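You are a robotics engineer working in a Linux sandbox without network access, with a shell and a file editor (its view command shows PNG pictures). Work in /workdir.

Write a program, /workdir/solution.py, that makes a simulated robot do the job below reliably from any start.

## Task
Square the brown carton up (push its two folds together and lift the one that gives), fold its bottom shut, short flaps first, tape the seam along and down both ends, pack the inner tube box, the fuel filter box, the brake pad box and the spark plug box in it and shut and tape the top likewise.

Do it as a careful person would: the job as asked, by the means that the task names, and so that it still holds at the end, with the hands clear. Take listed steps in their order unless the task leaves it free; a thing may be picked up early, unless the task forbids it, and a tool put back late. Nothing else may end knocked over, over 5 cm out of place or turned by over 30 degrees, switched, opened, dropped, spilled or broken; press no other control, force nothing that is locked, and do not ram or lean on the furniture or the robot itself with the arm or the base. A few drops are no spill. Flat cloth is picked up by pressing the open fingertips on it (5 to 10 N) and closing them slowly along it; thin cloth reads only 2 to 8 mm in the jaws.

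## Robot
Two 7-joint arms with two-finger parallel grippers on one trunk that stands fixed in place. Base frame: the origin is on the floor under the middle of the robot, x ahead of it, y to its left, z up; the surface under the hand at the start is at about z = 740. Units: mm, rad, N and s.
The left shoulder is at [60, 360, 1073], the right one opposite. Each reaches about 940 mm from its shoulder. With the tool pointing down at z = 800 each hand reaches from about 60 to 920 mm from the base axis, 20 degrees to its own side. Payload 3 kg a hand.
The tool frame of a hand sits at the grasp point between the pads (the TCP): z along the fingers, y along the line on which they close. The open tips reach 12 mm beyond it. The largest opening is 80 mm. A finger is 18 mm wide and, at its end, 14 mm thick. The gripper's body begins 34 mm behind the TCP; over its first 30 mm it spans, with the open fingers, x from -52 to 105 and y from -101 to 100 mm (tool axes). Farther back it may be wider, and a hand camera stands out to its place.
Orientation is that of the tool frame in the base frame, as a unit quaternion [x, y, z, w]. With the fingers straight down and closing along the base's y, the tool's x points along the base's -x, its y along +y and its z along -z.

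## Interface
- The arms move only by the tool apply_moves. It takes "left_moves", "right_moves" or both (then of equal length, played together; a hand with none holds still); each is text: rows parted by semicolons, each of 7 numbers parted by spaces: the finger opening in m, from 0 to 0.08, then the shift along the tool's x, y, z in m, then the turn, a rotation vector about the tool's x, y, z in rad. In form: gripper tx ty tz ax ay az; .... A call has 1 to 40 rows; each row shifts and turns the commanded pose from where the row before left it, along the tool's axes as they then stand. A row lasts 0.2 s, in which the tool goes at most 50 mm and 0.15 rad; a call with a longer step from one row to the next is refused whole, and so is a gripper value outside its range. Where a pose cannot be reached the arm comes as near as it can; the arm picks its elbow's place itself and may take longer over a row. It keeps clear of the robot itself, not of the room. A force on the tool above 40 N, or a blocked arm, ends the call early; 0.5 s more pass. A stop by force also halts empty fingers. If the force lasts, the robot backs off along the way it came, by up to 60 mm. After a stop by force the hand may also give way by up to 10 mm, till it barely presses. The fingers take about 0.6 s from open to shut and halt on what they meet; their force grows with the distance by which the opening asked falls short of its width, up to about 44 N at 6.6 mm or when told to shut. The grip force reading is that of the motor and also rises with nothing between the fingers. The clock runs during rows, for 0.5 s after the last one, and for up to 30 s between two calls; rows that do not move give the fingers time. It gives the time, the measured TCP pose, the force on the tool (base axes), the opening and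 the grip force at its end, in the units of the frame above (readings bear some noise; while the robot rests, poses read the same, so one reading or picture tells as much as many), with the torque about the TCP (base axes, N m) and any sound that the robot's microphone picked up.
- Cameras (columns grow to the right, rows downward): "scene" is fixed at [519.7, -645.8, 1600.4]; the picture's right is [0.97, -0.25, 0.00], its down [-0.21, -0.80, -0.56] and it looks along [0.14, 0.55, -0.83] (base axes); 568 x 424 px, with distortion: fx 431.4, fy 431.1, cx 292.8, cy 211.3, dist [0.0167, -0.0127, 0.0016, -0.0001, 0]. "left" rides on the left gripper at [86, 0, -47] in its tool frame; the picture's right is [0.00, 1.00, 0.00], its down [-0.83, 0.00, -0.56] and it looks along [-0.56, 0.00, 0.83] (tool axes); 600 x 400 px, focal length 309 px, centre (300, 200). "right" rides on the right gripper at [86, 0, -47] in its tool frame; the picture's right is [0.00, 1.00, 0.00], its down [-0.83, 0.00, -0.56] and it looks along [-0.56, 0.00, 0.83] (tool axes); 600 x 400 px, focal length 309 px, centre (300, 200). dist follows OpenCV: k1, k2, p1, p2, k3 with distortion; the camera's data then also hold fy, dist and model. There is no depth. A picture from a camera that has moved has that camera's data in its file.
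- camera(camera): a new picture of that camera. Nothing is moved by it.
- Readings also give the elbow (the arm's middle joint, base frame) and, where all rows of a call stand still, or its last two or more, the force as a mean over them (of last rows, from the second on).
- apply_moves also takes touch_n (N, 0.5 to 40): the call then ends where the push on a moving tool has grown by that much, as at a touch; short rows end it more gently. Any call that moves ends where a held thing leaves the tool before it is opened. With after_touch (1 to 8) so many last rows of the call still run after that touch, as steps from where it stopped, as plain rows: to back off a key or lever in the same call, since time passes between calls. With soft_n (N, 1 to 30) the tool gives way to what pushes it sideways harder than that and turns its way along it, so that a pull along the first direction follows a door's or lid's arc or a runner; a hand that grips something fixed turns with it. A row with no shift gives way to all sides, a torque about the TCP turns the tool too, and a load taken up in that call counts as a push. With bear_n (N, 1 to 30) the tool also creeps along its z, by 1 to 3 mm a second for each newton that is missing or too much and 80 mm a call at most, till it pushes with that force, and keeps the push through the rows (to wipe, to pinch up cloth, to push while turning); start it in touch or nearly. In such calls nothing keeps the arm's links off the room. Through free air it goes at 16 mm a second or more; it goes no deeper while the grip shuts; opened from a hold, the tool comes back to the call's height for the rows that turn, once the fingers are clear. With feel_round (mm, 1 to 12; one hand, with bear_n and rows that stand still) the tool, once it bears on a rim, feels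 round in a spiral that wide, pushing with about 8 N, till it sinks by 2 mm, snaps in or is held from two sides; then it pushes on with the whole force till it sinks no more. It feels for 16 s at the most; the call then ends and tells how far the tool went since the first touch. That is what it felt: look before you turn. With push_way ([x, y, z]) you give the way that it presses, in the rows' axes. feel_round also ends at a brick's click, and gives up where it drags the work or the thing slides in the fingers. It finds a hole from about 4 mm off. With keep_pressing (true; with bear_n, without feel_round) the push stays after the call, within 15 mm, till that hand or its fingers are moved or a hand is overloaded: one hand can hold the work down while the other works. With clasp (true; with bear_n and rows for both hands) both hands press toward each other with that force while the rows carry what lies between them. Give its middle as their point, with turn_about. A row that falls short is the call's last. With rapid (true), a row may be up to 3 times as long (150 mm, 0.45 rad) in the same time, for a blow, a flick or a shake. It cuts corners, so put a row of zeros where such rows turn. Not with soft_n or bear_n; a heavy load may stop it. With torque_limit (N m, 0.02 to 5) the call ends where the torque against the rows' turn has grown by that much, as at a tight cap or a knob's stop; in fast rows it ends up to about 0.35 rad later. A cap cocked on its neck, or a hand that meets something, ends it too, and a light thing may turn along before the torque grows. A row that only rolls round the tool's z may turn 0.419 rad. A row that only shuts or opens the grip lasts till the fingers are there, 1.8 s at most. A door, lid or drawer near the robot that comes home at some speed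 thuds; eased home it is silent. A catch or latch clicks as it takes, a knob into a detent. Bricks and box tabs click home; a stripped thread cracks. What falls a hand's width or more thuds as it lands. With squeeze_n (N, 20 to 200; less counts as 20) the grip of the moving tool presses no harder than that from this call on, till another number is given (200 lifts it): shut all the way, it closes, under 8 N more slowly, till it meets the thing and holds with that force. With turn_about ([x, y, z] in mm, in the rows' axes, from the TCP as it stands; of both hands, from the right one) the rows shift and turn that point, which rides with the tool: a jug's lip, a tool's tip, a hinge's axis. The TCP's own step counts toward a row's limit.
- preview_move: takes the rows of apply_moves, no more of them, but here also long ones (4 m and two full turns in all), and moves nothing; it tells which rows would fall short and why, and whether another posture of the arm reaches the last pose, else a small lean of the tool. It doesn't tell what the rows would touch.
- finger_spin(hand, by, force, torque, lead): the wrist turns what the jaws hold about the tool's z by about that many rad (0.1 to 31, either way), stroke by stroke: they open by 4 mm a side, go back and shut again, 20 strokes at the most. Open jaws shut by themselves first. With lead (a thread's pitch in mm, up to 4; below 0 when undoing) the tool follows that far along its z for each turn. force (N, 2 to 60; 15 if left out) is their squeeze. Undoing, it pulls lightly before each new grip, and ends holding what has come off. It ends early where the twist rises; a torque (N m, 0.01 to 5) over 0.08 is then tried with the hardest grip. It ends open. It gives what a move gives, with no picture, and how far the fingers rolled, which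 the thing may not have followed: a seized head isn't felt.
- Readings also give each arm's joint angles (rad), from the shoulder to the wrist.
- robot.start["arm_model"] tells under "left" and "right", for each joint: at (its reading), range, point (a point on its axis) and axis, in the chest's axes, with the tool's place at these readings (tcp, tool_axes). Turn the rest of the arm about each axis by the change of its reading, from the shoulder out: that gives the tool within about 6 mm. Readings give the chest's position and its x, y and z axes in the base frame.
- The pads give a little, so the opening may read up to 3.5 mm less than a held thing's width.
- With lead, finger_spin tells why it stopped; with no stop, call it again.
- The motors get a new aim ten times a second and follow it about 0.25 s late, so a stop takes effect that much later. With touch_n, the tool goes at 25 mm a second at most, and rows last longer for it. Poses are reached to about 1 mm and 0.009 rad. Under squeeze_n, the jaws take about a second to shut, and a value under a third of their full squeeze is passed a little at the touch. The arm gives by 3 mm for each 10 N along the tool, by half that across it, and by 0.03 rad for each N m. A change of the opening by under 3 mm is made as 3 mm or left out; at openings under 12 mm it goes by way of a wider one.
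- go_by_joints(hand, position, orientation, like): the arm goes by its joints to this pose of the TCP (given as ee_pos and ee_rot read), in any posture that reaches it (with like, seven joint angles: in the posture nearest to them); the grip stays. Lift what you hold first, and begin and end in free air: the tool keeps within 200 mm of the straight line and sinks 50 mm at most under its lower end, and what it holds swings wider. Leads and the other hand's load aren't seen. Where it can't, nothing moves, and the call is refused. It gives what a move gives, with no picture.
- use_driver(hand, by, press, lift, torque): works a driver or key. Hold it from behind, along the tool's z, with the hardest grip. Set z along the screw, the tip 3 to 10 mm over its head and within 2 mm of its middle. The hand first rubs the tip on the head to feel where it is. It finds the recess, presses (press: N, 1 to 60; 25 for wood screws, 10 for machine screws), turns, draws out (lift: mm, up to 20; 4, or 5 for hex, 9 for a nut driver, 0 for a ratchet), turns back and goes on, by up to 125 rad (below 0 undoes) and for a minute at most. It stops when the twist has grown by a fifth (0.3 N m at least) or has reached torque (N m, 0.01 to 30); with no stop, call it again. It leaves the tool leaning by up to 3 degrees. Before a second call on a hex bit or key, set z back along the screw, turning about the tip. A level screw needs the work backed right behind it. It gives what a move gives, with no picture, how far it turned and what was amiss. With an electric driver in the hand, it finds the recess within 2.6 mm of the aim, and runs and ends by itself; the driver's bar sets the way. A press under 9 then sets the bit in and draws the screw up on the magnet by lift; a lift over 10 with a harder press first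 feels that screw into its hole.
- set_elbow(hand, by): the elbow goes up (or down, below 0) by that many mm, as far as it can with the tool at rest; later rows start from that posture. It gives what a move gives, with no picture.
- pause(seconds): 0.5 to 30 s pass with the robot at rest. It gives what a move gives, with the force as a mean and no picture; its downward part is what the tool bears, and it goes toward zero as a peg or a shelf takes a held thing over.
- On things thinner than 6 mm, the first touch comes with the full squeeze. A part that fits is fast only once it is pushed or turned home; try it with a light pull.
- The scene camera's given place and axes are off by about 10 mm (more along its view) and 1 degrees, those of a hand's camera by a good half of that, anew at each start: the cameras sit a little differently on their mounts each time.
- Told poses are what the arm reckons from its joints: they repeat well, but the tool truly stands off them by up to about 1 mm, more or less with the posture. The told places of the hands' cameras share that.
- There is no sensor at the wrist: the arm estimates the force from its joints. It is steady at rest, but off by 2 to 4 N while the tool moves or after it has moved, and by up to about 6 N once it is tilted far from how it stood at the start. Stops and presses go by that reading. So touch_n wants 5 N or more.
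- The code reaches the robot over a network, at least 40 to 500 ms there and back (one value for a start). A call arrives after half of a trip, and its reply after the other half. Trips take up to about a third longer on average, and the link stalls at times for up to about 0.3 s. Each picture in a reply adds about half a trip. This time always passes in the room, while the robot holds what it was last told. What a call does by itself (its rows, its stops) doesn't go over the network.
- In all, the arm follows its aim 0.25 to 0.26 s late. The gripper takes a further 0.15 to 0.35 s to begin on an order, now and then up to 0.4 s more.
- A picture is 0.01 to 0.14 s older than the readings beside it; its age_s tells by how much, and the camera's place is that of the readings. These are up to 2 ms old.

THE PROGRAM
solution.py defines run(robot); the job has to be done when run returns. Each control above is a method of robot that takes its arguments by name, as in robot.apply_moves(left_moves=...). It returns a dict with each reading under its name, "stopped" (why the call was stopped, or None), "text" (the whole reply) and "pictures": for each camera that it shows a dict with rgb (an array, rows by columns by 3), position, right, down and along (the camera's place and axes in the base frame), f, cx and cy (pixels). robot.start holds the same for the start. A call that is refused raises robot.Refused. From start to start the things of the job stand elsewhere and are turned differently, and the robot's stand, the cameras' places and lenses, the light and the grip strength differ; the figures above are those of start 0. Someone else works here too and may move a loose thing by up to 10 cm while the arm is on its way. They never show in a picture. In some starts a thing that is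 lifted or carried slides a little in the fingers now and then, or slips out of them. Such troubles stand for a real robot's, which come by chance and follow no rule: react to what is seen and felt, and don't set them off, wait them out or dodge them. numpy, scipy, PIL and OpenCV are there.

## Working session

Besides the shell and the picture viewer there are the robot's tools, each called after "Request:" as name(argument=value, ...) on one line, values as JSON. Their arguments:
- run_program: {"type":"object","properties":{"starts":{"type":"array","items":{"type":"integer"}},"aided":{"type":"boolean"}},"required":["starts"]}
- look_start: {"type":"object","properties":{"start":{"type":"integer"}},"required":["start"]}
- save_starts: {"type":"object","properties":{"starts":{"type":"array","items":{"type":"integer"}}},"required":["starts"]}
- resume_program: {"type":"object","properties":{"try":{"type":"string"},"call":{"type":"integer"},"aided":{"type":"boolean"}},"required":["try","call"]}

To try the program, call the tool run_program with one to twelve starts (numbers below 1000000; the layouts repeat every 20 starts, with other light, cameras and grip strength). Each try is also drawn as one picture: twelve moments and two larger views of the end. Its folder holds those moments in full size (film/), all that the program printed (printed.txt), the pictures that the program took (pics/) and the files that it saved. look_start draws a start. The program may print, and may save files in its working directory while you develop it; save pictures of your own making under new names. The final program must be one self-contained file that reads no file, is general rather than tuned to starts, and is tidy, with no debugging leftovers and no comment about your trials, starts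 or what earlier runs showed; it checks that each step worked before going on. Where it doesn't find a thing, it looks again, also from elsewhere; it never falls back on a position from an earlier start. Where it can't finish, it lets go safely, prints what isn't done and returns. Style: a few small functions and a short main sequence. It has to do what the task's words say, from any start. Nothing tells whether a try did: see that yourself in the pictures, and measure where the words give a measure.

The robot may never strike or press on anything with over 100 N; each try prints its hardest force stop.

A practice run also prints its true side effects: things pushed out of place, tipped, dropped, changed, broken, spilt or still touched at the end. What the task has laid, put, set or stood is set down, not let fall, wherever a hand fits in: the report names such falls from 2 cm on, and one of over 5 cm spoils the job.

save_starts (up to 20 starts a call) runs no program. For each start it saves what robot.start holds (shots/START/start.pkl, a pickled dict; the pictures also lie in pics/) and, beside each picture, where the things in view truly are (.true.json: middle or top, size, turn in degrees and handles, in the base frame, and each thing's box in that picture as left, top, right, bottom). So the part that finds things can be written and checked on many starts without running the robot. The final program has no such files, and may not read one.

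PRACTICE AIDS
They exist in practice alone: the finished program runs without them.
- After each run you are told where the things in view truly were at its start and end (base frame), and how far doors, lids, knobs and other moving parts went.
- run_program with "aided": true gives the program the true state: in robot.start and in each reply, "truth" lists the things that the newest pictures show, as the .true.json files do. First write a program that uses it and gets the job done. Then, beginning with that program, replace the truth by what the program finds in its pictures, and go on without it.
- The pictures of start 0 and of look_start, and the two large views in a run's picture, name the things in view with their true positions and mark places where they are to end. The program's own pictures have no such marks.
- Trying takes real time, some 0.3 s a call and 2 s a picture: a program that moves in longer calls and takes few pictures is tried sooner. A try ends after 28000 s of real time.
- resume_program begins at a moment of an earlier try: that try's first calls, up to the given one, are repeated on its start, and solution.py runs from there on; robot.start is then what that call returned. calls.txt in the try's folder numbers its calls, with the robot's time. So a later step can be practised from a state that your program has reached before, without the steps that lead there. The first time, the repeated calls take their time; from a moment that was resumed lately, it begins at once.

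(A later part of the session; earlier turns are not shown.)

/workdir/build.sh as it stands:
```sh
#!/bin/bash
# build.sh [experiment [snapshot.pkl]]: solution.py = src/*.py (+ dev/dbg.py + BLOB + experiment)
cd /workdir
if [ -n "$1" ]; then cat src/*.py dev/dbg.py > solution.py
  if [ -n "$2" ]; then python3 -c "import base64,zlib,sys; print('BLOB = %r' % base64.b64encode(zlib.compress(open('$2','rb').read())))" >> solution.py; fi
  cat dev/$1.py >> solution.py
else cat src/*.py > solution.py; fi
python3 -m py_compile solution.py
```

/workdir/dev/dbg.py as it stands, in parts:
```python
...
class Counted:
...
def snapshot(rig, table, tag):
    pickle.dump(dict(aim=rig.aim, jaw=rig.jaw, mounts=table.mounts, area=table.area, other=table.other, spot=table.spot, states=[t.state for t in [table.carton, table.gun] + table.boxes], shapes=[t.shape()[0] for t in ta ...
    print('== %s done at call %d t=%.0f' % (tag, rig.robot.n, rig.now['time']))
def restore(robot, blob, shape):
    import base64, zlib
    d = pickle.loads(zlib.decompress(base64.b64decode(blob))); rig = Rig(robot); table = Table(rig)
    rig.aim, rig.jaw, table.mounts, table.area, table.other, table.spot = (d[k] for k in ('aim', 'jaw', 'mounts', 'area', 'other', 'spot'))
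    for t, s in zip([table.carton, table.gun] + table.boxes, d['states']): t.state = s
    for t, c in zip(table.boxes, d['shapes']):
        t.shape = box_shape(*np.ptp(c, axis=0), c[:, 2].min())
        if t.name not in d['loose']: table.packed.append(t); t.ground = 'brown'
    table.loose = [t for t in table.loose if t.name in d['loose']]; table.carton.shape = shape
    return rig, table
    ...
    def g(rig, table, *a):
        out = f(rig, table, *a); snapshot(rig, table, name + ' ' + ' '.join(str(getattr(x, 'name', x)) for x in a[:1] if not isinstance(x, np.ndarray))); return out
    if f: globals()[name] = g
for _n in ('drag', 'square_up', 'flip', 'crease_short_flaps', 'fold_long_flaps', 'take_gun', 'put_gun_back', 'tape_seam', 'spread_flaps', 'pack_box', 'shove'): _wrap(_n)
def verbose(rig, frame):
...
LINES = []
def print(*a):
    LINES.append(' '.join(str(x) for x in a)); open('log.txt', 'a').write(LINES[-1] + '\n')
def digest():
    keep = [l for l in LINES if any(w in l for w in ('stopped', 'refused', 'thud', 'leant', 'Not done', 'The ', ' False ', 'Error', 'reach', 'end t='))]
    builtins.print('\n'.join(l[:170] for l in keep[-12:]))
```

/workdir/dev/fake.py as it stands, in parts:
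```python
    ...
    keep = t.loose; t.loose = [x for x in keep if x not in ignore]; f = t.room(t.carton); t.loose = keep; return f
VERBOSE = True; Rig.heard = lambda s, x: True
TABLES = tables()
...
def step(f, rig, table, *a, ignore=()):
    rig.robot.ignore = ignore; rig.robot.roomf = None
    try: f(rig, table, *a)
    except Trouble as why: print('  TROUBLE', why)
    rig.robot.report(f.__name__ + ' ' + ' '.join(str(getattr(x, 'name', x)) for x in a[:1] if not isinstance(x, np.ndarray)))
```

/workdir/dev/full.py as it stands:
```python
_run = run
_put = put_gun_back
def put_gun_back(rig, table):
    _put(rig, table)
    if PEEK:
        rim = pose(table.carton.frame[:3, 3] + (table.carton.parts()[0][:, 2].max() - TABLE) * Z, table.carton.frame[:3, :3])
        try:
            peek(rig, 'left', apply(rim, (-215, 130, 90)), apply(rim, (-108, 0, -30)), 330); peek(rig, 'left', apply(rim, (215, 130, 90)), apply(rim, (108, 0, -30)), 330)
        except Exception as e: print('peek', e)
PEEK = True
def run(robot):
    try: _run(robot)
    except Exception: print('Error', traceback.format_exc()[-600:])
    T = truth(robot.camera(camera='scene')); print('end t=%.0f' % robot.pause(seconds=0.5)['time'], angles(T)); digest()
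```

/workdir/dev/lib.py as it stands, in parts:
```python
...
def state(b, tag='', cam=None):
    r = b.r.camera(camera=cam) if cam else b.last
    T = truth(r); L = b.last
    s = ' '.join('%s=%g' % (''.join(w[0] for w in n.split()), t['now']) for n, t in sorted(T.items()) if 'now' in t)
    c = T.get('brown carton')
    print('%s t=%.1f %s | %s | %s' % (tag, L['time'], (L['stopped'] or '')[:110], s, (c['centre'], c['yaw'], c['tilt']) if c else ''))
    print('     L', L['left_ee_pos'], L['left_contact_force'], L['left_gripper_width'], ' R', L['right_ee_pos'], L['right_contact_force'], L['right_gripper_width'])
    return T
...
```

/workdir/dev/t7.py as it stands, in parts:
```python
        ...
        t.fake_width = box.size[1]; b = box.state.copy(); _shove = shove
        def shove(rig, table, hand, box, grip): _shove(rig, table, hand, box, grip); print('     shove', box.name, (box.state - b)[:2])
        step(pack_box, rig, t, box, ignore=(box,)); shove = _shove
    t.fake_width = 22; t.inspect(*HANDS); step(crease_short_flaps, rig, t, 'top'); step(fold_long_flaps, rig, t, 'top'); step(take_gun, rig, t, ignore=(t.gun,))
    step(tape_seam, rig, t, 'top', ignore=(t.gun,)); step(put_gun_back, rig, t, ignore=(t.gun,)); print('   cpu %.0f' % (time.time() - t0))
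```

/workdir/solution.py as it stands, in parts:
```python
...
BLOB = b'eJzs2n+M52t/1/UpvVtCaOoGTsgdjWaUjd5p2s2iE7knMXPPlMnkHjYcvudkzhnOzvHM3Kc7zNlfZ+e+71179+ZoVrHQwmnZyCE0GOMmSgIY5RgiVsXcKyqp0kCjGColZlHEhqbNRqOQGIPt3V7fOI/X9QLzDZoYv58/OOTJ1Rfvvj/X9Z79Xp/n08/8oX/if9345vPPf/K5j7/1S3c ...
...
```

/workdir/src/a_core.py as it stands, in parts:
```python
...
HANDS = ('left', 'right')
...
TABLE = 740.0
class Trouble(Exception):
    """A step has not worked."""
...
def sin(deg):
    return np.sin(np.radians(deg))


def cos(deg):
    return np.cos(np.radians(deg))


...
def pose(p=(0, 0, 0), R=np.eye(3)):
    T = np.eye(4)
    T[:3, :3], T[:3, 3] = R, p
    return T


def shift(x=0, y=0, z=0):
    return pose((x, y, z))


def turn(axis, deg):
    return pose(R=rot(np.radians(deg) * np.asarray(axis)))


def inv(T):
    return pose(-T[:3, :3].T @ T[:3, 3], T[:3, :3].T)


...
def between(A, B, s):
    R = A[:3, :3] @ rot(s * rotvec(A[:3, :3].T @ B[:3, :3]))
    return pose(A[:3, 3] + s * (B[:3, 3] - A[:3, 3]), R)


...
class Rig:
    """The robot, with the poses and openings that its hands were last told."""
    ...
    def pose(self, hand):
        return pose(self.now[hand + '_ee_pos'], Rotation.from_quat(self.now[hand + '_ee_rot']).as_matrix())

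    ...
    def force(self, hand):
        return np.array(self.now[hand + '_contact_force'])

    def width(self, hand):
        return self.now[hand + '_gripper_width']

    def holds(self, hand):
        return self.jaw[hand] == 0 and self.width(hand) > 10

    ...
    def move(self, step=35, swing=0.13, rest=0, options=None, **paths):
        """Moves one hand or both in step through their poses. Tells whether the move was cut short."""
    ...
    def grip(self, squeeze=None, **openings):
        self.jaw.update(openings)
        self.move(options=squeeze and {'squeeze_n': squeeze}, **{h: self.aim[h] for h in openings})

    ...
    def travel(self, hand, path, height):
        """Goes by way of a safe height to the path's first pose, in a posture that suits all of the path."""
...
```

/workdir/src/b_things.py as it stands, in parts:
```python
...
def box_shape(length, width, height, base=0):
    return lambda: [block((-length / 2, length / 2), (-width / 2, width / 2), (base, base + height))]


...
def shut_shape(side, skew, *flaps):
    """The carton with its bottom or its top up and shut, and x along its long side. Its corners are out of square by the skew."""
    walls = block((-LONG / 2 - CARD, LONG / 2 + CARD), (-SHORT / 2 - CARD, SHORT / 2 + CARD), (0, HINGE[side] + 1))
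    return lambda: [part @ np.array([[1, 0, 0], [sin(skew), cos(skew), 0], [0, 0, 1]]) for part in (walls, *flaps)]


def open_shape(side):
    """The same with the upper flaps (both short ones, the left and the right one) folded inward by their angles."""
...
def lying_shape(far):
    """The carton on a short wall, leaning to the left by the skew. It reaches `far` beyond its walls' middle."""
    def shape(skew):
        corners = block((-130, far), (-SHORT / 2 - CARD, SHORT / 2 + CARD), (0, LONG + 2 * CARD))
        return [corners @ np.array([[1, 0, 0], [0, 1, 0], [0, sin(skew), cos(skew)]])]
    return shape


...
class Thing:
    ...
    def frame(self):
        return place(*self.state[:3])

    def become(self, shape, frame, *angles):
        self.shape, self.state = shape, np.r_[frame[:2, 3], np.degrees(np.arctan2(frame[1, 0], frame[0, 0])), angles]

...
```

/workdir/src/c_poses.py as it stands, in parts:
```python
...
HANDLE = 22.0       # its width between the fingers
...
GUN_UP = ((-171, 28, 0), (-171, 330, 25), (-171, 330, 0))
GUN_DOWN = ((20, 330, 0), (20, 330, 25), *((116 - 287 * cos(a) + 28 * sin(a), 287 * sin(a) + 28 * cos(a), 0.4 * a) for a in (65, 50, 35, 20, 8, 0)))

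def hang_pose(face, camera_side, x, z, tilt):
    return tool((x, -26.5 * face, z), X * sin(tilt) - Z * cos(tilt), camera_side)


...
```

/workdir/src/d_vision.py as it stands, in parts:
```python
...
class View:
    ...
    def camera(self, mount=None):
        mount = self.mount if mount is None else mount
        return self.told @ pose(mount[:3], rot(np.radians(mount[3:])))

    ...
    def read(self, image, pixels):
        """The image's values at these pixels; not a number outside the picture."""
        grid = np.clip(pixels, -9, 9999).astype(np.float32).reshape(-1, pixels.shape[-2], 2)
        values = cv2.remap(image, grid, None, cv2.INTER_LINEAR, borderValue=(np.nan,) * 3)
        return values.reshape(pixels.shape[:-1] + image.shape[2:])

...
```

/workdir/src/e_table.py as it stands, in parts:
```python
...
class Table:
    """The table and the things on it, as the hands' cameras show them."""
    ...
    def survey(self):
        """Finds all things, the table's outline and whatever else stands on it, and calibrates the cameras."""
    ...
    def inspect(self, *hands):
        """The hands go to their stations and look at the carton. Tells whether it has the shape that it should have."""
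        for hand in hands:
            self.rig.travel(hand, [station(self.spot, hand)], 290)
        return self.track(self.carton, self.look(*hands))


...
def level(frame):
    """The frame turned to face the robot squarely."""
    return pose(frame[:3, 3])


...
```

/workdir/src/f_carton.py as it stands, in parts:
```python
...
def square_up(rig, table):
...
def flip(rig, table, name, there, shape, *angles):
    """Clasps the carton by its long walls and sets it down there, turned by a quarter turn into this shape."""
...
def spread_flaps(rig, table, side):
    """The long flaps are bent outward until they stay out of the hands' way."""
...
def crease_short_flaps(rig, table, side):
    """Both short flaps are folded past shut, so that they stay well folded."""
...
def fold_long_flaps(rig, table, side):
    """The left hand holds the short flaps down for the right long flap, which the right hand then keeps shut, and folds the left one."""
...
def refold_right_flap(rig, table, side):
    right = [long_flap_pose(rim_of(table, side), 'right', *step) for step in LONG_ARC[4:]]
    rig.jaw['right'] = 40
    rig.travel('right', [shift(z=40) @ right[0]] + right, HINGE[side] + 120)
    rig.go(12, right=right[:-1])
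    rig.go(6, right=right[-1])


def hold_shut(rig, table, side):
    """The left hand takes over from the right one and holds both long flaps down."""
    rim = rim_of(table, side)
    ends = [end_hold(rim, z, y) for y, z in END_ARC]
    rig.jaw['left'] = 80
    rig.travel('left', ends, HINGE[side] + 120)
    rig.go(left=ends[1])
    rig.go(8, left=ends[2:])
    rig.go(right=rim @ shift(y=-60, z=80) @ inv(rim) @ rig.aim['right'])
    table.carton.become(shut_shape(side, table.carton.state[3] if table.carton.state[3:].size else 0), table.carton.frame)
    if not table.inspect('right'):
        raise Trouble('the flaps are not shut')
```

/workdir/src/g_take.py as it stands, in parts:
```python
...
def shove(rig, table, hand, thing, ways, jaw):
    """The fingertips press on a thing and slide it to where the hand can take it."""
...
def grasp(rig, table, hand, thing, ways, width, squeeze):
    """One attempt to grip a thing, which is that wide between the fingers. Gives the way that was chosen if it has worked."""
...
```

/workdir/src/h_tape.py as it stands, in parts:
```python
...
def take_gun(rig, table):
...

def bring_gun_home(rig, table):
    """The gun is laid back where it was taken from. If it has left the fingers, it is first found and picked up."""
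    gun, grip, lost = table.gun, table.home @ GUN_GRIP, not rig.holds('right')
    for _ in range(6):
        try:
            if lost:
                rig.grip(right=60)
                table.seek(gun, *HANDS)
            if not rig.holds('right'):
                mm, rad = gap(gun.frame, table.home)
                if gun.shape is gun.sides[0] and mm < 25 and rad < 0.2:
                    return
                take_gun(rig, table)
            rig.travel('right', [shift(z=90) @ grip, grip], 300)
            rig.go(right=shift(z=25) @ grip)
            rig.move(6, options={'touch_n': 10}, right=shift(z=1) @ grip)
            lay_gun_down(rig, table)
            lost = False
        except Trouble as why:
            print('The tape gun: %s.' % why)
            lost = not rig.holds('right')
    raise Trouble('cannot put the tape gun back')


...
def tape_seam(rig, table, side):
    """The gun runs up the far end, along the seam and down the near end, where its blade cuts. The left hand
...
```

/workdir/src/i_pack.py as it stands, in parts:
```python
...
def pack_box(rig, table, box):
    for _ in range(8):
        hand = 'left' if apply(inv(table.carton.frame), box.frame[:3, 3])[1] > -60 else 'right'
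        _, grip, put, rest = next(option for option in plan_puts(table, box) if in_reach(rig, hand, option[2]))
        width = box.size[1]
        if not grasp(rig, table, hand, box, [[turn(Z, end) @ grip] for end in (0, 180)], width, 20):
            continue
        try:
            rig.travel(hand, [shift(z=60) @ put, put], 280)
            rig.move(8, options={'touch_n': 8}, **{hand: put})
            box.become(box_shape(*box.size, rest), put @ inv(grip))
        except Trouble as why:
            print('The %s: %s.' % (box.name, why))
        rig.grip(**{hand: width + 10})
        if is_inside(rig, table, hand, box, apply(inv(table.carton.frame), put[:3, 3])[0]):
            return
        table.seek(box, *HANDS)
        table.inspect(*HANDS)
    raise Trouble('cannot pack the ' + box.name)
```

```bash
cd /workdir; cat > src/j_main.py <<'EOF'


# ---------------------------------------------------------------- the job

def shut_and_tape(rig, table, side):
    """After a mishap with the gun, it is brought home and the long flaps are shut and taped anew."""
    crease_short_flaps(rig, table, side)
    fold_long_flaps(rig, table, side)
    for _ in range(4):
        try:
            hold_shut(rig, table, side)
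            take_gun(rig, table)
            table.home = table.gun.frame
            tape_seam(rig, table, side)
            taped = True
        except Trouble as why:
            print('Taping the %s: %s.' % (side, why))
            rig.move(right=shift(z=100) @ rig.aim['right'])
            taped = False
        rig.move(left=pose(60 * table.carton.frame[:3, 1] + 90 * Z) @ rig.aim['left'])
        bring_gun_home(rig, table)
        if taped and table.inspect(*HANDS):
            return
        table.carton.become(open_shape(side), table.carton.frame, 0, 55, 45, 45)
        table.inspect(*HANDS)
        refold_right_flap(rig, table, side)
    raise Trouble('the %s is not taped' % side)


def run(robot):
    rig = Rig(robot)
    table = Table(rig)
    try:
        table.survey()
        square_up(rig, table)
        flip(rig, table, 'stand', table.spot, open_shape('bottom'), 0, 0, 0, 0)
        spread_flaps(rig, table, 'bottom')
        shut_and_tape(rig, table, 'bottom')
        flip(rig, table, 'tip', level(table.spot), lying_shape(59), 0)
        flip(rig, table, 'right', table.spot, open_shape('top'), 0, 0, 0, 0)
        spread_flaps(rig, table, 'top')
        for box in table.boxes:
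            pack_box(rig, table, box)
        table.inspect(*HANDS)
        shut_and_tape(rig, table, 'top')
    except Trouble as why:
        print('Not done: %s.' % why)
        for hand in HANDS:
            let_go(rig, hand)
EOF
cat >> src/g_take.py <<'EOF'


def let_go(rig, hand):
    """What the hand still holds is lowered until it rests. Then the hand opens and rises."""
    if rig.holds(hand):
        here = rig.pose(hand)
        rig.move(10, options={'touch_n': 8}, **{hand: shift(z=TABLE + 15 - here[2, 3]) @ here})
    rig.grip(**{hand: min(80, rig.width(hand) + 10)})
    rig.move(**{hand: shift(z=100) @ rig.aim[hand]})
EOF
python3 - <<'EOF'
def sub(f, a, b):
    s = open(f).read(); assert s.count(a) == 1, (f, a, s.count(a)); open(f, 'w').write(s.replace(a, b))
sub('src/f_carton.py', "table.carton.state[3] if table.carton.state[3:].size else 0", "table.carton.state[3]")
sub('src/i_pack.py', '''            box.become(box_shape(*box.size, rest), put @ inv(grip))
        except Trouble as why:
            print('The %s: %s.' % (box.name, why))
        rig.grip(**{hand: width + 10})
''', '''            rig.grip(**{hand: width + 10})
            box.become(box_shape(*box.size, rest), put @ inv(grip))
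        except Trouble as why:
            print('The %s: %s.' % (box.name, why))
            let_go(rig, hand)
''')
sub('dev/dbg.py', "'take_gun', 'put_gun_back', 'tape_seam', 'spread_flaps', 'pack_box', 'shove')", "'hold_shut', 'take_gun', 'turn_gun_over', 'bring_gun_home', 'tape_seam', 'spread_flaps', 'pack_box', 'shove')")
sub('dev/dbg.py', "spot=table.spot, states", "spot=table.spot, home=table.home, states")
sub('dev/dbg.py', "    for t, s in zip([table.carton, table.gun] + table.boxes, d['states']): t.state = s\n", "    for t, s in zip([table.carton, table.gun] + table.boxes, d['states']): t.state = s\n    table.home = d.get('home', table.gun.frame)\n")
sub('dev/dbg.py', "'Not done', 'The ', ", "'Not done', 'The ', 'Taping', ")
s = open('dev/full.py').read().replace('put_gun_back', 'bring_gun_home'); open('dev/full.py', 'w').write(s)
s = open('dev/t7.py').read().replace("def shove(rig, table, hand, box, grip): _shove(rig, table, hand, box, grip);", "def shove(rig, table, hand, box, *a): _shove(rig, table, hand, box, *a);").replace("step(take_gun,", "step(hold_shut, rig, t, 'top'); t.home = t.gun.frame; step(take_gun,").replace('put_gun_back', 'bring_gun_home'); open('dev/t7.py', 'w').write(s)
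EOF
./build.sh && (python3 dev/t7.py q 0 2 4 6 8 > /tmp/a.txt 2>&1 & python3 dev/t7.py q 1 3 11 17 18 > /tmp/b.txt 2>&1; wait; cat /tmp/a.txt /tmp/b.txt); sed -n 100,110p runs/074_start12/calls.txt | cut -c1-160; ls runs/074_start12 runs/074_start38 runs/076_start12
```

```text
layout 0 [ 550.   -201.18]
     shove spark plug box [-6.08 34.47]
  TROUBLE the tape has not been laid in one piece
   cpu 7
layout 2 [ 510.   -221.14]
  !! flip tip                   t= 50 ease (0.08, 'l6') near (149, 'hand', 'hand', 10) room (1, 'r10') hops 2
  !! crease_short_flaps top     t=213 ease (0.03, 'r85') near (34, 'hand', 'hand', 86) room (2, 'l83') hops 1
  !! take_gun                   t=260 ease (0.35, 'r108') near (11, 'hand', 'fore', 112) room (25, 'r108') hops 0
  TROUBLE the tape has not been laid in one piece
  !! tape_seam top              t=272 ease (0.34, 'r113') near (71, 'hand', 'hand', 114) room (2, 'r113') hops 0
  !! bring_gun_home             t=282 ease (0.35, 'r116') near (15, 'hand', 'fore', 117) room (25, 'r116') hops 0
   cpu 8
layout 4 [ 550.   -201.18]
  TROUBLE the tape has not been laid in one piece
   cpu 7
layout 6 [ 590.   -163.57]
     shove brake pad box [50.  0.]
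  TROUBLE the tape has not been laid in one piece
   cpu 8
layout 8 [ 550.   -201.18]
     shove spark plug box [25.  43.3]
  TROUBLE the tape has not been laid in one piece
   cpu 9
layout 1 [ 550.   -201.18]
  TROUBLE the tape has not been laid in one piece
   cpu 6
layout 3 [ 520.   -251.25]
     shove fuel filter box [20.  0.]
     shove brake pad box [18.79  6.84]
  TROUBLE the tape has not been laid in one piece
   cpu 8
layout 11 [ 490.   -248.38]
  !! flip tip                   t= 50 ease (0.0, 'l6') near (149, 'hand', 'hand', 10) room (17, 'l11') hops 2
     shove spark plug box [17.5  30.31]
  !! crease_short_flaps top     t=232 ease (0.0, 'r94') near (34, 'hand', 'hand', 95) room (25, 'l90') hops 1
  TROUBLE the tape has not been laid in one piece
   cpu 9
layout 17 [ 550.   -201.18]
  TROUBLE the tape has not been laid in one piece
   cpu 7
layout 18 [ 500.   -241.19]
  !! flip tip                   t= 50 ease (0.03, 'l6') near (149, 'hand', 'hand', 10) room (22, 'l11') hops 2
     shove inner tube box [25.  43.3]
     shove spark plug box [10.   17.32]
  !! crease_short_flaps top     t=239 ease (0.01, 'r99') near (34, 'hand', 'hand', 100) room (25, 'l100') hops 1
  TROUBLE the tape has not been laid in one piece
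   cpu 10
100 202.2 s camera
101 204.3 s apply_moves
102 204.4 s camera
103 211.2 s apply_moves
104 211.2 s camera
105 212.7 s apply_moves
106 217.5 s apply_moves
107 217.6 s camera
runs/074_start12:
calls.txt
film
film.png
pics
printed.txt
snap_25.pkl
snap_43.pkl
snap_52.pkl
snap_61.pkl
snap_78.pkl
snap_84.pkl
snap_97.pkl
solution.py

runs/074_start38:
calls.txt
film
film.png
pics
printed.txt
snap_19.pkl
snap_35.pkl
snap_53.pkl
snap_62.pkl
snap_73.pkl
snap_90.pkl
snap_98.pkl
solution.py

runs/076_start12:
calls.txt
film
film.png
pics
printed.txt
solution.py
```

```bash
cd /workdir; sed -i "s/Rig.heard = lambda s, x: True/Rig.heard = lambda s, x: x == 'rip'/" dev/fake.py
cat > dev/e21.py <<'EOF'
def run(robot):
    rig, table = restore(robot, BLOB, shut_shape('bottom', 2))
    table.gun.become(table.gun.sides[0], table.gun.frame @ shift(38.5, 9)); table.home = table.gun.frame; table.carton.state = table.carton.state[:3]
    rig.aim = {h: rig.pose(h) for h in HANDS}; print('home', table.gun.state)
    go = rig.go
    def logged(*a, **k):
        go(*a, **k)
        if rig.jaw['right'] == 0:
            rig.robot.T = {}; rig.robot.camera(camera='scene'); g = rig.robot.T.get('blue tape gun')
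            print(' #%d' % rig.robot.n, rig.pose('right')[:3, 3], 'w%.1f' % rig.width('right'), rig.force('right'), g and (g['centre'], g['yaw'], g['tilt'], g['handles']))
    rig.go = logged
    try: bring_gun_home(rig, table)
    except Exception: print('Error', traceback.format_exc()[-600:])
    builtins.print('\n'.join(l[:200] for l in LINES))
EOF
./build.sh e21 runs/074_start12/snap_97.pkl
```

```text
(no output)
```

Request:
resume_program(try="074_start12", call=106, aided=true)

```text
start 12: the program crashed; ended at 217 s after 0 calls; force stops 0; side effects: pc gun is still touched; picture: runs/080_start12/film.png
truly, at the start (base frame, mm): brown carton middle [626.0, -163.0, 742.0], turned -88.0 degrees; inner tube box middle [749.0, 35.0, 762.0], turned 157.0 degrees; brown carton inside top [577.0, -165.0, 818.0], turned -88.0 degrees; fuel filter box middle [789.0, 131.0, 760.0], turned 7.0 degrees; brake pad box middle [557.0, 145.0, 751.0], turned -106.0 degrees; spark plug box middle [561.0, 24.0, 753.0], turned 146.0 degrees; brown carton back bottom flap middle [537.0, -316.0, 751.0], turned to 0.0 degrees (shut 90.0, open 0.0); brown carton right bottom flap middle [542.0, -346.0, 744.0], turned to -0.0 degrees (shut 90.0, open 0.0); brown carton back wall middle [631.0, -313.0, 751.0], turned to 178.0 degrees (shut 90.0, open 0.0); brown carton right wall middle [632.0, -344.0, 744.0], turned to 2.0 degrees (shut 90.0, open 0.0); brown carton front bottom flap middle [532.0, -167.0, 742.0], turned to 0.0 degrees (shut 90.0, open 0.0); brown carton back top flap middle [725.0, -310.0, 751.0], turned to 0.0 degrees (shut 90.0, open 0.0); brown carton right top flap middle [722.0, -340.0, 744.0], turned to -0.0 degrees (shut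 90.0, open 0.0); brown carton left bottom flap middle [535.0, -136.0, 748.0], turned to 0.0 degrees (shut 90.0, open 0.0); brown carton left wall middle [625.0, -133.0, 748.0], turned to 2.0 degrees (shut 90.0, open 0.0); blue tape gun middle [673.0, -565.0, 769.0], turned 20.0 degrees
truly, at the end (base frame, mm): brown carton middle [520.0, -123.0, 871.0], turned -147.0 degrees; inner tube box middle [749.0, 35.0, 762.0], turned 157.0 degrees; brown carton inside top [562.0, -188.0, 921.0], turned -147.0 degrees; fuel filter box middle [789.0, 131.0, 760.0], turned 7.0 degrees; brake pad box middle [557.0, 145.0, 751.0], turned -106.0 degrees; spark plug box middle [561.0, 24.0, 753.0], turned 146.0 degrees; blue tape gun middle [675.0, -565.0, 859.0], turned 21.0 degrees; brown carton front bottom flap middle [541.0, -156.0, 927.0], turned to 90.3 degrees (shut 90.0, open 0.0); brown carton left bottom flap middle [616.0, -152.0, 923.0], turned to 90.0 degrees (shut 90.0, open 0.0); brown carton right bottom flap middle [502.0, -228.0, 923.0], turned to 90.0 degrees (shut 90.0, open 0.0); brown carton back bottom flap middle [577.0, -224.0, 927.0], turned to 90.1 degrees (shut 90.0, open 0.0); brown carton left wall middle [649.0, -133.0, 871.0], turned to 87.4 degrees (shut 90.0, open 0.0); brown carton front top flap middle [521.0, -124.0, 778.0], turned to 1.8 degrees (shut 90.0, open 0.0); brown carton right wall middle [469.0, -247.0, 871.0], turned to 87.4 degrees (shut 90.0, open 0.0); brown carton back wall middle [597.0, -256.0, 871.0], turned to 92.6 degrees (shut 90.0, open 0.0); brown carton back top flap middle [597.0, -256.0, 778.0], turned to 1.2 degrees (shut 90.0, open 0.0)
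truly, parts that move: brown carton back bottom flap turns from 90 (shut) to 0 (open) degrees: 0 at the start, 0 to 90.1 on the way, 90.1 at the end; brown carton right bottom flap turns from 90 (shut) to 0 (open) degrees: -0 at the start, -0 to 90 on the way, 90 at the end; brown carton back wall turns from 90 (shut) to 0 (open) degrees: 178 at the start, 92.6 to 178 on the way, 92.6 at the end; brown carton right wall turns from 90 (shut) to 0 (open) degrees: 2 at the start, 2 to 87.4 on the way, 87.4 at the end; brown carton front bottom flap turns from 90 (shut) to 0 (open) degrees: 0 at the start, 0 to 90.3 on the way, 90.3 at the end; brown carton back top flap turns from 90 (shut) to 0 (open) degrees: 0 at the start, 0 to 1.2 on the way, 1.2 at the end; brown carton right top flap turns from 90 (shut) to 0 (open) degrees: -0 at the start, -0 to -0 on the way, 0 at the end; brown carton left bottom flap turns from 90 (shut) to 0 (open) degrees: 0 at the start, 0 to 90 on the way, 90 at the end
Traceback (most recent call last):
  File "solution.py", line 1484, in run
    rig, table = restore(robot, BLOB, shut_shape('bottom', 2))
                 ~~~~~~~^^^^^^^^^^^^^^^^^^^^^^^^^^^^^^^^^^^^^^
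  File "solution.py", line 1428, in restore
    for t, c in zip(table.boxes, d['shapes']):
                                 ~^^^^^^^^^^
KeyError: 'shapes'
```

```bash
cd /workdir; cat > dev/e21.py <<'EOF'
def run(robot):
    rig = Rig(robot); table = Table(rig); table.survey(); gun = table.gun; print('home', gun.state)
    go = rig.go
    def logged(*a, **k):
        go(*a, **k)
        if rig.jaw['right'] == 0:
            rig.robot.T = {}; rig.robot.camera(camera='scene'); g = rig.robot.T.get('blue tape gun')
            print(' #%d' % rig.robot.n, rig.pose('right')[:3, 3], 'w%.1f' % rig.width('right'), rig.force('right'), g and (g['centre'], g['yaw'], g['tilt'], g['handles']))
    rig.go = logged
    try:
        way = grasp(rig, table, 'right', gun, [[hang_pose(1, -X, *p) for p in GUN_UP]], HANDLE, 20)
        for T in way[1:]: rig.go(20, right=gun.frame @ T)
        there = table.home @ shift(-100, -26) @ turn(Z, 200) @ shift(30, 0)
        down = [there @ hang_pose(-1, X, *p) for p in GUN_DOWN]
        rig.travel('right', down, 0)
        for T in down[1:]: rig.go(15, 0.08, right=T)
        rig.grip(right=60); rig.move(right=shift(z=100) @ rig.aim['right'])
        bring_gun_home(rig, table)
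    except Exception: print('Error', traceback.format_exc()[-600:])
    builtins.print('\n'.join(l[:200] for l in LINES))
EOF
./build.sh e21
```

```text
(no output)
```

Request:
run_program(starts=[12], aided=true)

```text
start 12: the program ran to its end; ended at 26 s after 15 calls; force stops 0; side effects: none; picture: runs/081_start12/film.png
truly, at the start (base frame, mm): brown carton middle [626.0, -163.0, 742.0], turned -88.0 degrees; inner tube box middle [749.0, 35.0, 762.0], turned 157.0 degrees; brown carton inside top [577.0, -165.0, 818.0], turned -88.0 degrees; fuel filter box middle [789.0, 131.0, 760.0], turned 7.0 degrees; brake pad box middle [557.0, 145.0, 751.0], turned -106.0 degrees; spark plug box middle [561.0, 24.0, 753.0], turned 146.0 degrees; brown carton back bottom flap middle [537.0, -316.0, 751.0], turned to 0.0 degrees (shut 90.0, open 0.0); brown carton right bottom flap middle [542.0, -346.0, 744.0], turned to -0.0 degrees (shut 90.0, open 0.0); brown carton back wall middle [631.0, -313.0, 751.0], turned to 178.0 degrees (shut 90.0, open 0.0); brown carton right wall middle [632.0, -344.0, 744.0], turned to 2.0 degrees (shut 90.0, open 0.0); brown carton front bottom flap middle [532.0, -167.0, 742.0], turned to 0.0 degrees (shut 90.0, open 0.0); brown carton back top flap middle [725.0, -310.0, 751.0], turned to 0.0 degrees (shut 90.0, open 0.0); brown carton right top flap middle [722.0, -340.0, 744.0], turned to -0.0 degrees (shut 90.0, open 0.0); brown carton left bottom flap middle [535.0, -136.0, 748.0], turned to 0.0 degrees (shut 90.0, open 0.0); brown carton left wall middle [625.0, -133.0, 748.0], turned to 2.0 degrees (shut 90.0, open 0.0); blue tape gun middle [673.0, -565.0, 769.0], turned 20.0 degrees
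truly, at the end (base frame, mm): brown carton middle [626.0, -163.0, 742.0], turned -88.0 degrees; inner tube box middle [749.0, 35.0, 762.0], turned 157.0 degrees; brown carton inside top [577.0, -165.0, 818.0], turned -88.0 degrees; fuel filter box middle [789.0, 131.0, 760.0], turned 7.0 degrees; brake pad box middle [557.0, 145.0, 751.0], turned -106.0 degrees; spark plug box middle [561.0, 24.0, 753.0], turned 146.0 degrees; brown carton left bottom flap middle [535.0, -136.0, 748.0], turned to 0.0 degrees (shut 90.0, open 0.0); brown carton left wall middle [625.0, -133.0, 748.0], turned to 2.0 degrees (shut 90.0, open 0.0); brown carton front bottom flap middle [532.0, -167.0, 742.0], turned to 0.0 degrees (shut 90.0, open 0.0); blue tape gun middle [594.0, -671.0, 769.0], turned 39.0 degrees; brown carton left top flap middle [715.0, -130.0, 748.0], turned to 0.0 degrees (shut 90.0, open 0.0); brown carton front top flap middle [720.0, -160.0, 742.0], turned to 0.0 degrees (shut 90.0, open 0.0); brown carton back bottom flap middle [537.0, -316.0, 751.0], turned to 0.0 degrees (shut 90.0, open 0.0); brown carton back wall middle [631.0, -313.0, 751.0], turned to 178.0 degrees (shut 90.0, open 0.0); brown carton right bottom flap middle [542.0, -346.0, 744.0], turned to -0.0 degrees (shut 90.0, open 0.0); brown carton right wall middle [632.0, -344.0, 744.0], turned to 2.0 degrees (shut 90.0, open 0.0)
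truly, parts that move: brown carton back bottom flap turns from 90 (shut) to 0 (open) degrees: 0 at the start, 0 to 0 on the way, 0 at the end; brown carton right bottom flap turns from 90 (shut) to 0 (open) degrees: -0 at the start, -0 to -0 on the way, -0 at the end; brown carton back wall turns from 90 (shut) to 0 (open) degrees: 178 at the start, 178 to 178 on the way, 178 at the end; brown carton right wall turns from 90 (shut) to 0 (open) degrees: 2 at the start, 2 to 2 on the way, 2 at the end; brown carton front bottom flap turns from 90 (shut) to 0 (open) degrees: 0 at the start, 0 to 0 on the way, 0 at the end; brown carton back top flap turns from 90 (shut) to 0 (open) degrees: 0 at the start, 0 to 0 on the way, 0 at the end; brown carton right top flap turns from 90 (shut) to 0 (open) degrees: -0 at the start, -0 to -0 on the way, -0 at the end; brown carton left bottom flap turns from 90 (shut) to 0 (open) degrees: 0 at the start, 0 to 0 on the way, 0 at the end
home [ 705.1 -541.8   20.7]
  #11 t=17 see tape True 0.83 was [ 705.1 -541.8   20.7] is [ 704.3 -543.4   20.7] true [ 673. -565.   20.   29.    0.] 
   #15 t=26 stopped in row 13 (right hand): the held thing left the tool; the commanded pose is now the measured one
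Error Traceback (most recent call last):
  File "solution.py", line 1493, in run
    for T in way[1:]: rig.go(20, right=gun.frame @ T)
                      ~~~~~~^^^^^^^^^^^^^^^^^^^^^^^^^
  File "sol
```

View /workdir/runs/081_start12/film.png

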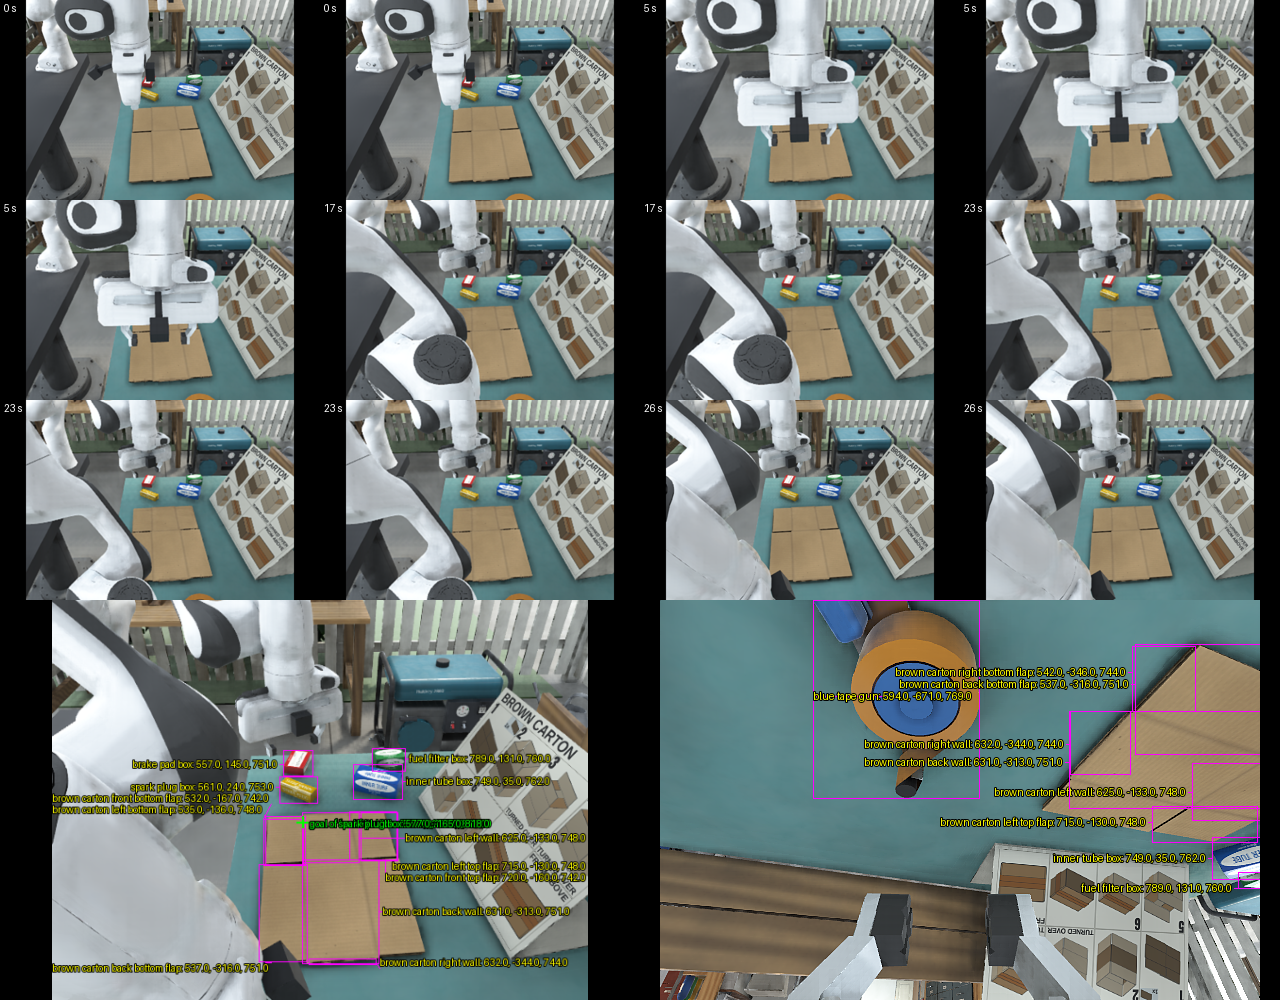

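```bash
cd /workdir; python3 - <<'EOF'
s = open('dev/e21.py').read()
s = s.replace("""        bring_gun_home(rig, table)
    except Exception""", """    except Trouble as why: print('TROUBLE', why, rig.width('right'))
    try: bring_gun_home(rig, table)
    except Exception""")
s = s.replace("for T in way[1:]: rig.go(20, right=gun.frame @ T)", "for T in [between(way[0], way[1], s) for s in (0.3, 0.6, 0.8)] + way[1:]: rig.go(20, right=gun.frame @ T)")
open('dev/e21.py', 'w').write(s)
EOF
./build.sh e21
```

```text
(no output)
```

Request:
run_program(starts=[1], aided=true)

```text
start 1: the program ran to its end; ended at 107 s after 80 calls; force stops 0; side effects: none; picture: runs/082_start1/film.png
truly, at the start (base frame, mm): brown carton middle [636.0, -125.0, 742.0], turned -59.0 degrees; inner tube box middle [682.0, 72.0, 762.0], turned 164.0 degrees; brown carton inside top [593.0, -151.0, 818.0], turned -59.0 degrees; fuel filter box middle [777.0, 184.0, 760.0], turned 27.0 degrees; brake pad box middle [548.0, 164.0, 751.0], turned -5.0 degrees; spark plug box middle [489.0, 73.0, 753.0], turned 83.0 degrees; brown carton left bottom flap middle [543.0, -146.0, 748.0], turned to 0.0 degrees (shut 90.0, open 0.0); brown carton front bottom flap middle [556.0, -174.0, 742.0], turned to 0.0 degrees (shut 90.0, open 0.0); brown carton back bottom flap middle [634.0, -302.0, 751.0], turned to 0.0 degrees (shut 90.0, open 0.0); brown carton left wall middle [620.0, -99.0, 748.0], turned to 2.0 degrees (shut 90.0, open 0.0); brown carton right bottom flap middle [653.0, -325.0, 744.0], turned to -0.0 degrees (shut 90.0, open 0.0); brown carton back wall middle [714.0, -253.0, 751.0], turned to 178.0 degrees (shut 90.0, open 0.0); brown carton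 left top flap middle [697.0, -52.0, 748.0], turned to 0.0 degrees (shut 90.0, open 0.0); brown carton front top flap middle [716.0, -76.0, 742.0], turned to 0.0 degrees (shut 90.0, open 0.0); brown carton back top flap middle [794.0, -204.0, 751.0], turned to 0.0 degrees (shut 90.0, open 0.0); blue tape gun middle [661.0, -525.0, 769.0], turned 30.0 degrees
truly, at the end (base frame, mm): brown carton middle [636.0, -125.0, 742.0], turned -59.0 degrees; inner tube box middle [682.0, 72.0, 762.0], turned 164.0 degrees; brown carton inside top [593.0, -151.0, 818.0], turned -59.0 degrees; fuel filter box middle [777.0, 184.0, 760.0], turned 27.0 degrees; brake pad box middle [548.0, 164.0, 751.0], turned -5.0 degrees; spark plug box middle [489.0, 73.0, 753.0], turned 83.0 degrees; blue tape gun middle [662.0, -525.0, 769.0], turned 30.0 degrees; brown carton right bottom flap middle [653.0, -325.0, 744.0], turned to -0.0 degrees (shut 90.0, open 0.0); brown carton back bottom flap middle [634.0, -302.0, 751.0], turned to 0.0 degrees (shut 90.0, open 0.0); brown carton right wall middle [730.0, -278.0, 744.0], turned to 2.0 degrees (shut 90.0, open 0.0); brown carton back wall middle [714.0, -253.0, 751.0], turned to 178.0 degrees (shut 90.0, open 0.0); brown carton left top flap middle [697.0, -52.0, 748.0], turned to 0.0 degrees (shut 90.0, open 0.0); brown carton left wall middle [620.0, -99.0, 748.0], turned to 2.0 degrees (shut 90.0, open 0.0); brown carton front top flap middle [716.0, -76.0, 742.0], turned to 0.0 degrees (shut 90.0, open 0.0); brown carton left bottom flap middle [543.0, -146.0, 748.0], turned to 0.0 degrees (shut 90.0, open 0.0); brown carton right top flap middle [806.0, -231.0, 744.0], turned to -0.0 degrees (shut 90.0, open 0.0)
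truly, parts that move: brown carton left bottom flap turns from 90 (shut) to 0 (open) degrees: 0 at the start, 0 to 0 on the way, 0 at the end; brown carton front bottom flap turns from 90 (shut) to 0 (open) degrees: 0 at the start, 0 to 0 on the way, 0 at the end; brown carton back bottom flap turns from 90 (shut) to 0 (open) degrees: 0 at the start, 0 to 0 on the way, 0 at the end; brown carton left wall turns from 90 (shut) to 0 (open) degrees: 2 at the start, 2 to 2 on the way, 2 at the end; brown carton right bottom flap turns from 90 (shut) to 0 (open) degrees: -0 at the start, -0 to -0 on the way, -0 at the end; brown carton back wall turns from 90 (shut) to 0 (open) degrees: 178 at the start, 178 to 178 on the way, 178 at the end; brown carton left top flap turns from 90 (shut) to 0 (open) degrees: 0 at the start, 0 to 0 on the way, 0 at the end; brown carton front top flap turns from 90 (shut) to 0 (open) degrees: 0 at the start, 0 to 0 on the way, 0 at the end
 w22.0 [ 2.3  0.6 -4.6] ([599.0, -563.0, 883.0], 29.0, 61, [[569.0, -600.0, 965.0]])
 #22 [ 553.5 -608.5 1069.9] w22.0 [ 0.6  1.5 -3.8] ([579.0, -575.0, 931.0], 29.0, 71, [[562.0, -604.0, 1020.0]])
 #24 [ 554.1 -609.6 1070.6] w22.0 [ 0.9  1.3 -3.3] ([527.0, -606.0, 927.0], -147.0, 96, [[544.0, -616.0, 1021.0]])
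 #26 [ 603.4 -626.3 1068.5] w22.0 [-0.4  0.6 -1.7] ([575.0, -632.0, 926.0], -130.0, 96, [[595.0, -636.0, 1019.0]])
 #28 [ 602.7 -626.2 1069.6] w22.0 [-0.9  0.6 -2.9] ([569.0, -640.0, 924.0], -130.0, 100, [[592.0, -639.0, 1016.0]])
 #30 [ 603.6 -625.3 1016. ] w22.8 [-0.4 -0.5  7.8] ([554.0, -671.0, 885.0], -122.0, 114, [[588.0, -649.0, 971.0]])
 #32 [ 645.9 -575.1  977.8] w22.6 [ 0.1 -1.3  1.5] ([574.0, -644.0, 870.0], -126.0, 130, [[623.0, -606.0, 942.0]])
 #34 [ 681.1 -532.5  927.2] w22.0 [-1.9 -0.4  1.3] ([590.0, -614.0, 847.0], -130.0, 145, [[652.0, -567.0, 902.0]])
 #36 [ 707.8 -500.6  862.7] w22.0 [-1.1 -0.1 -0.4] ([606.0, -595.0, 816.0], -130.0, 160, [[676.0, -539.0, 848.0]])
 #38 [ 720.3 -486.   805.6] w22.0 [-0.8  0.6 -0.2] ([614.0, -586.0, 787.0], -130.0, 172, [[687.0, -526.0, 800.0]])
 #40 [ 724.3 -480.3  766.8] w22.0 [0.9 0.3 1.6] ([617.0, -581.0, 769.0], -130.0, 180, [[690.0, -521.0, 768.0]])
  #53 t=68 see tape True 0.95 was [ 587.  -603.1 -129.8] is [ 586.7 -606.  -129.8] true [ 617. -581. -130.   29.  179.] 
 #58 [ 716.1 -491.9 1068.8] w22.0 [ 0.9  1.5 -3.4] ([722.0, -458.0, 929.0], 50.0, 81, [[726.0, -480.0, 1021.0]])
 #60 [ 719.5 -512.  1070.3] w22.0 [ 0.9  1.4 -4.5] ([739.0, -481.0, 930.0], 30.0, 80, [[734.0, -504.0, 1023.0]])
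 #62 [ 555.5 -605.7  768.5] w22.0 [-0.1 -1.4 -0.3] ([672.0, -518.0, 769.0], 30.0, 0, [[600.0, -580.0, 769.0]])
  #65 t=90 see tape True 0.84 was [ 688.7 -499.1   29.9] is [ 699.4 -493.1   30.1] true [ 672. -519.   30.   29.    0.] 
== turn_gun_over  done at call 65 t=90
  #67 t=93 see tape True 0.77 was [ 699.4 -493.1   30.1] is [ 699.8 -493.4   30.2] true [ 672. -519.   30.   29.    0.] 
 #72 [ 645.7 -555.7  847.7] w22.0 [ 1.1  1.1 -4.8] ([673.0, -520.0, 849.0], 30.0, 0, [[601.0, -582.0, 849.0]])
== take_gun  done at call 72 t=99
 #74 [ 633.8 -560.8  857.5] w22.0 [ 0.6  0.6 -3.1] ([661.0, -525.0, 859.0], 30.0, 1, [[589.0, -587.0, 858.0]])
 #76 [ 633.8 -560.6  791.9] w22.0 [ 1.2  1.6 -4.8] ([661.0, -525.0, 794.0], 30.0, 1, [[589.0, -586.0, 793.0]])
  #80 t=107 see tape True 0.78 was [ 688.7 -499.1   29.9] is [ 689.5 -500.2   30.1] true [ 662. -525.   30.   29.    0.] 
== bring_gun_home  done at call 80 t=107
```

```bash
cd /workdir; python3 - <<'EOF'
def sub(f, a, b):
    s = open(f).read(); assert s.count(a) == 1, (f, a, s.count(a)); open(f, 'w').write(s.replace(a, b))
sub('src/c_poses.py', "GUN_DOWN = ((20, 330, 0), (20, 330, 25), *((116 - 287 * cos(a) + 28 * sin(a), 287 * sin(a) + 28 * cos(a), 0.4 * a) for a in (65, 50, 35, 20, 8, 0)))",
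 "GUN_DOWN = ((55, 330, 0), (55, 330, 25), *((116 - 287 * cos(a) + 28 * sin(a), 287 * sin(a) + 28 * cos(a), a / 3) for a in (72, 55, 35, 20, 8, 0)))")
EOF
./build.sh full
```

```text
(no output)
```

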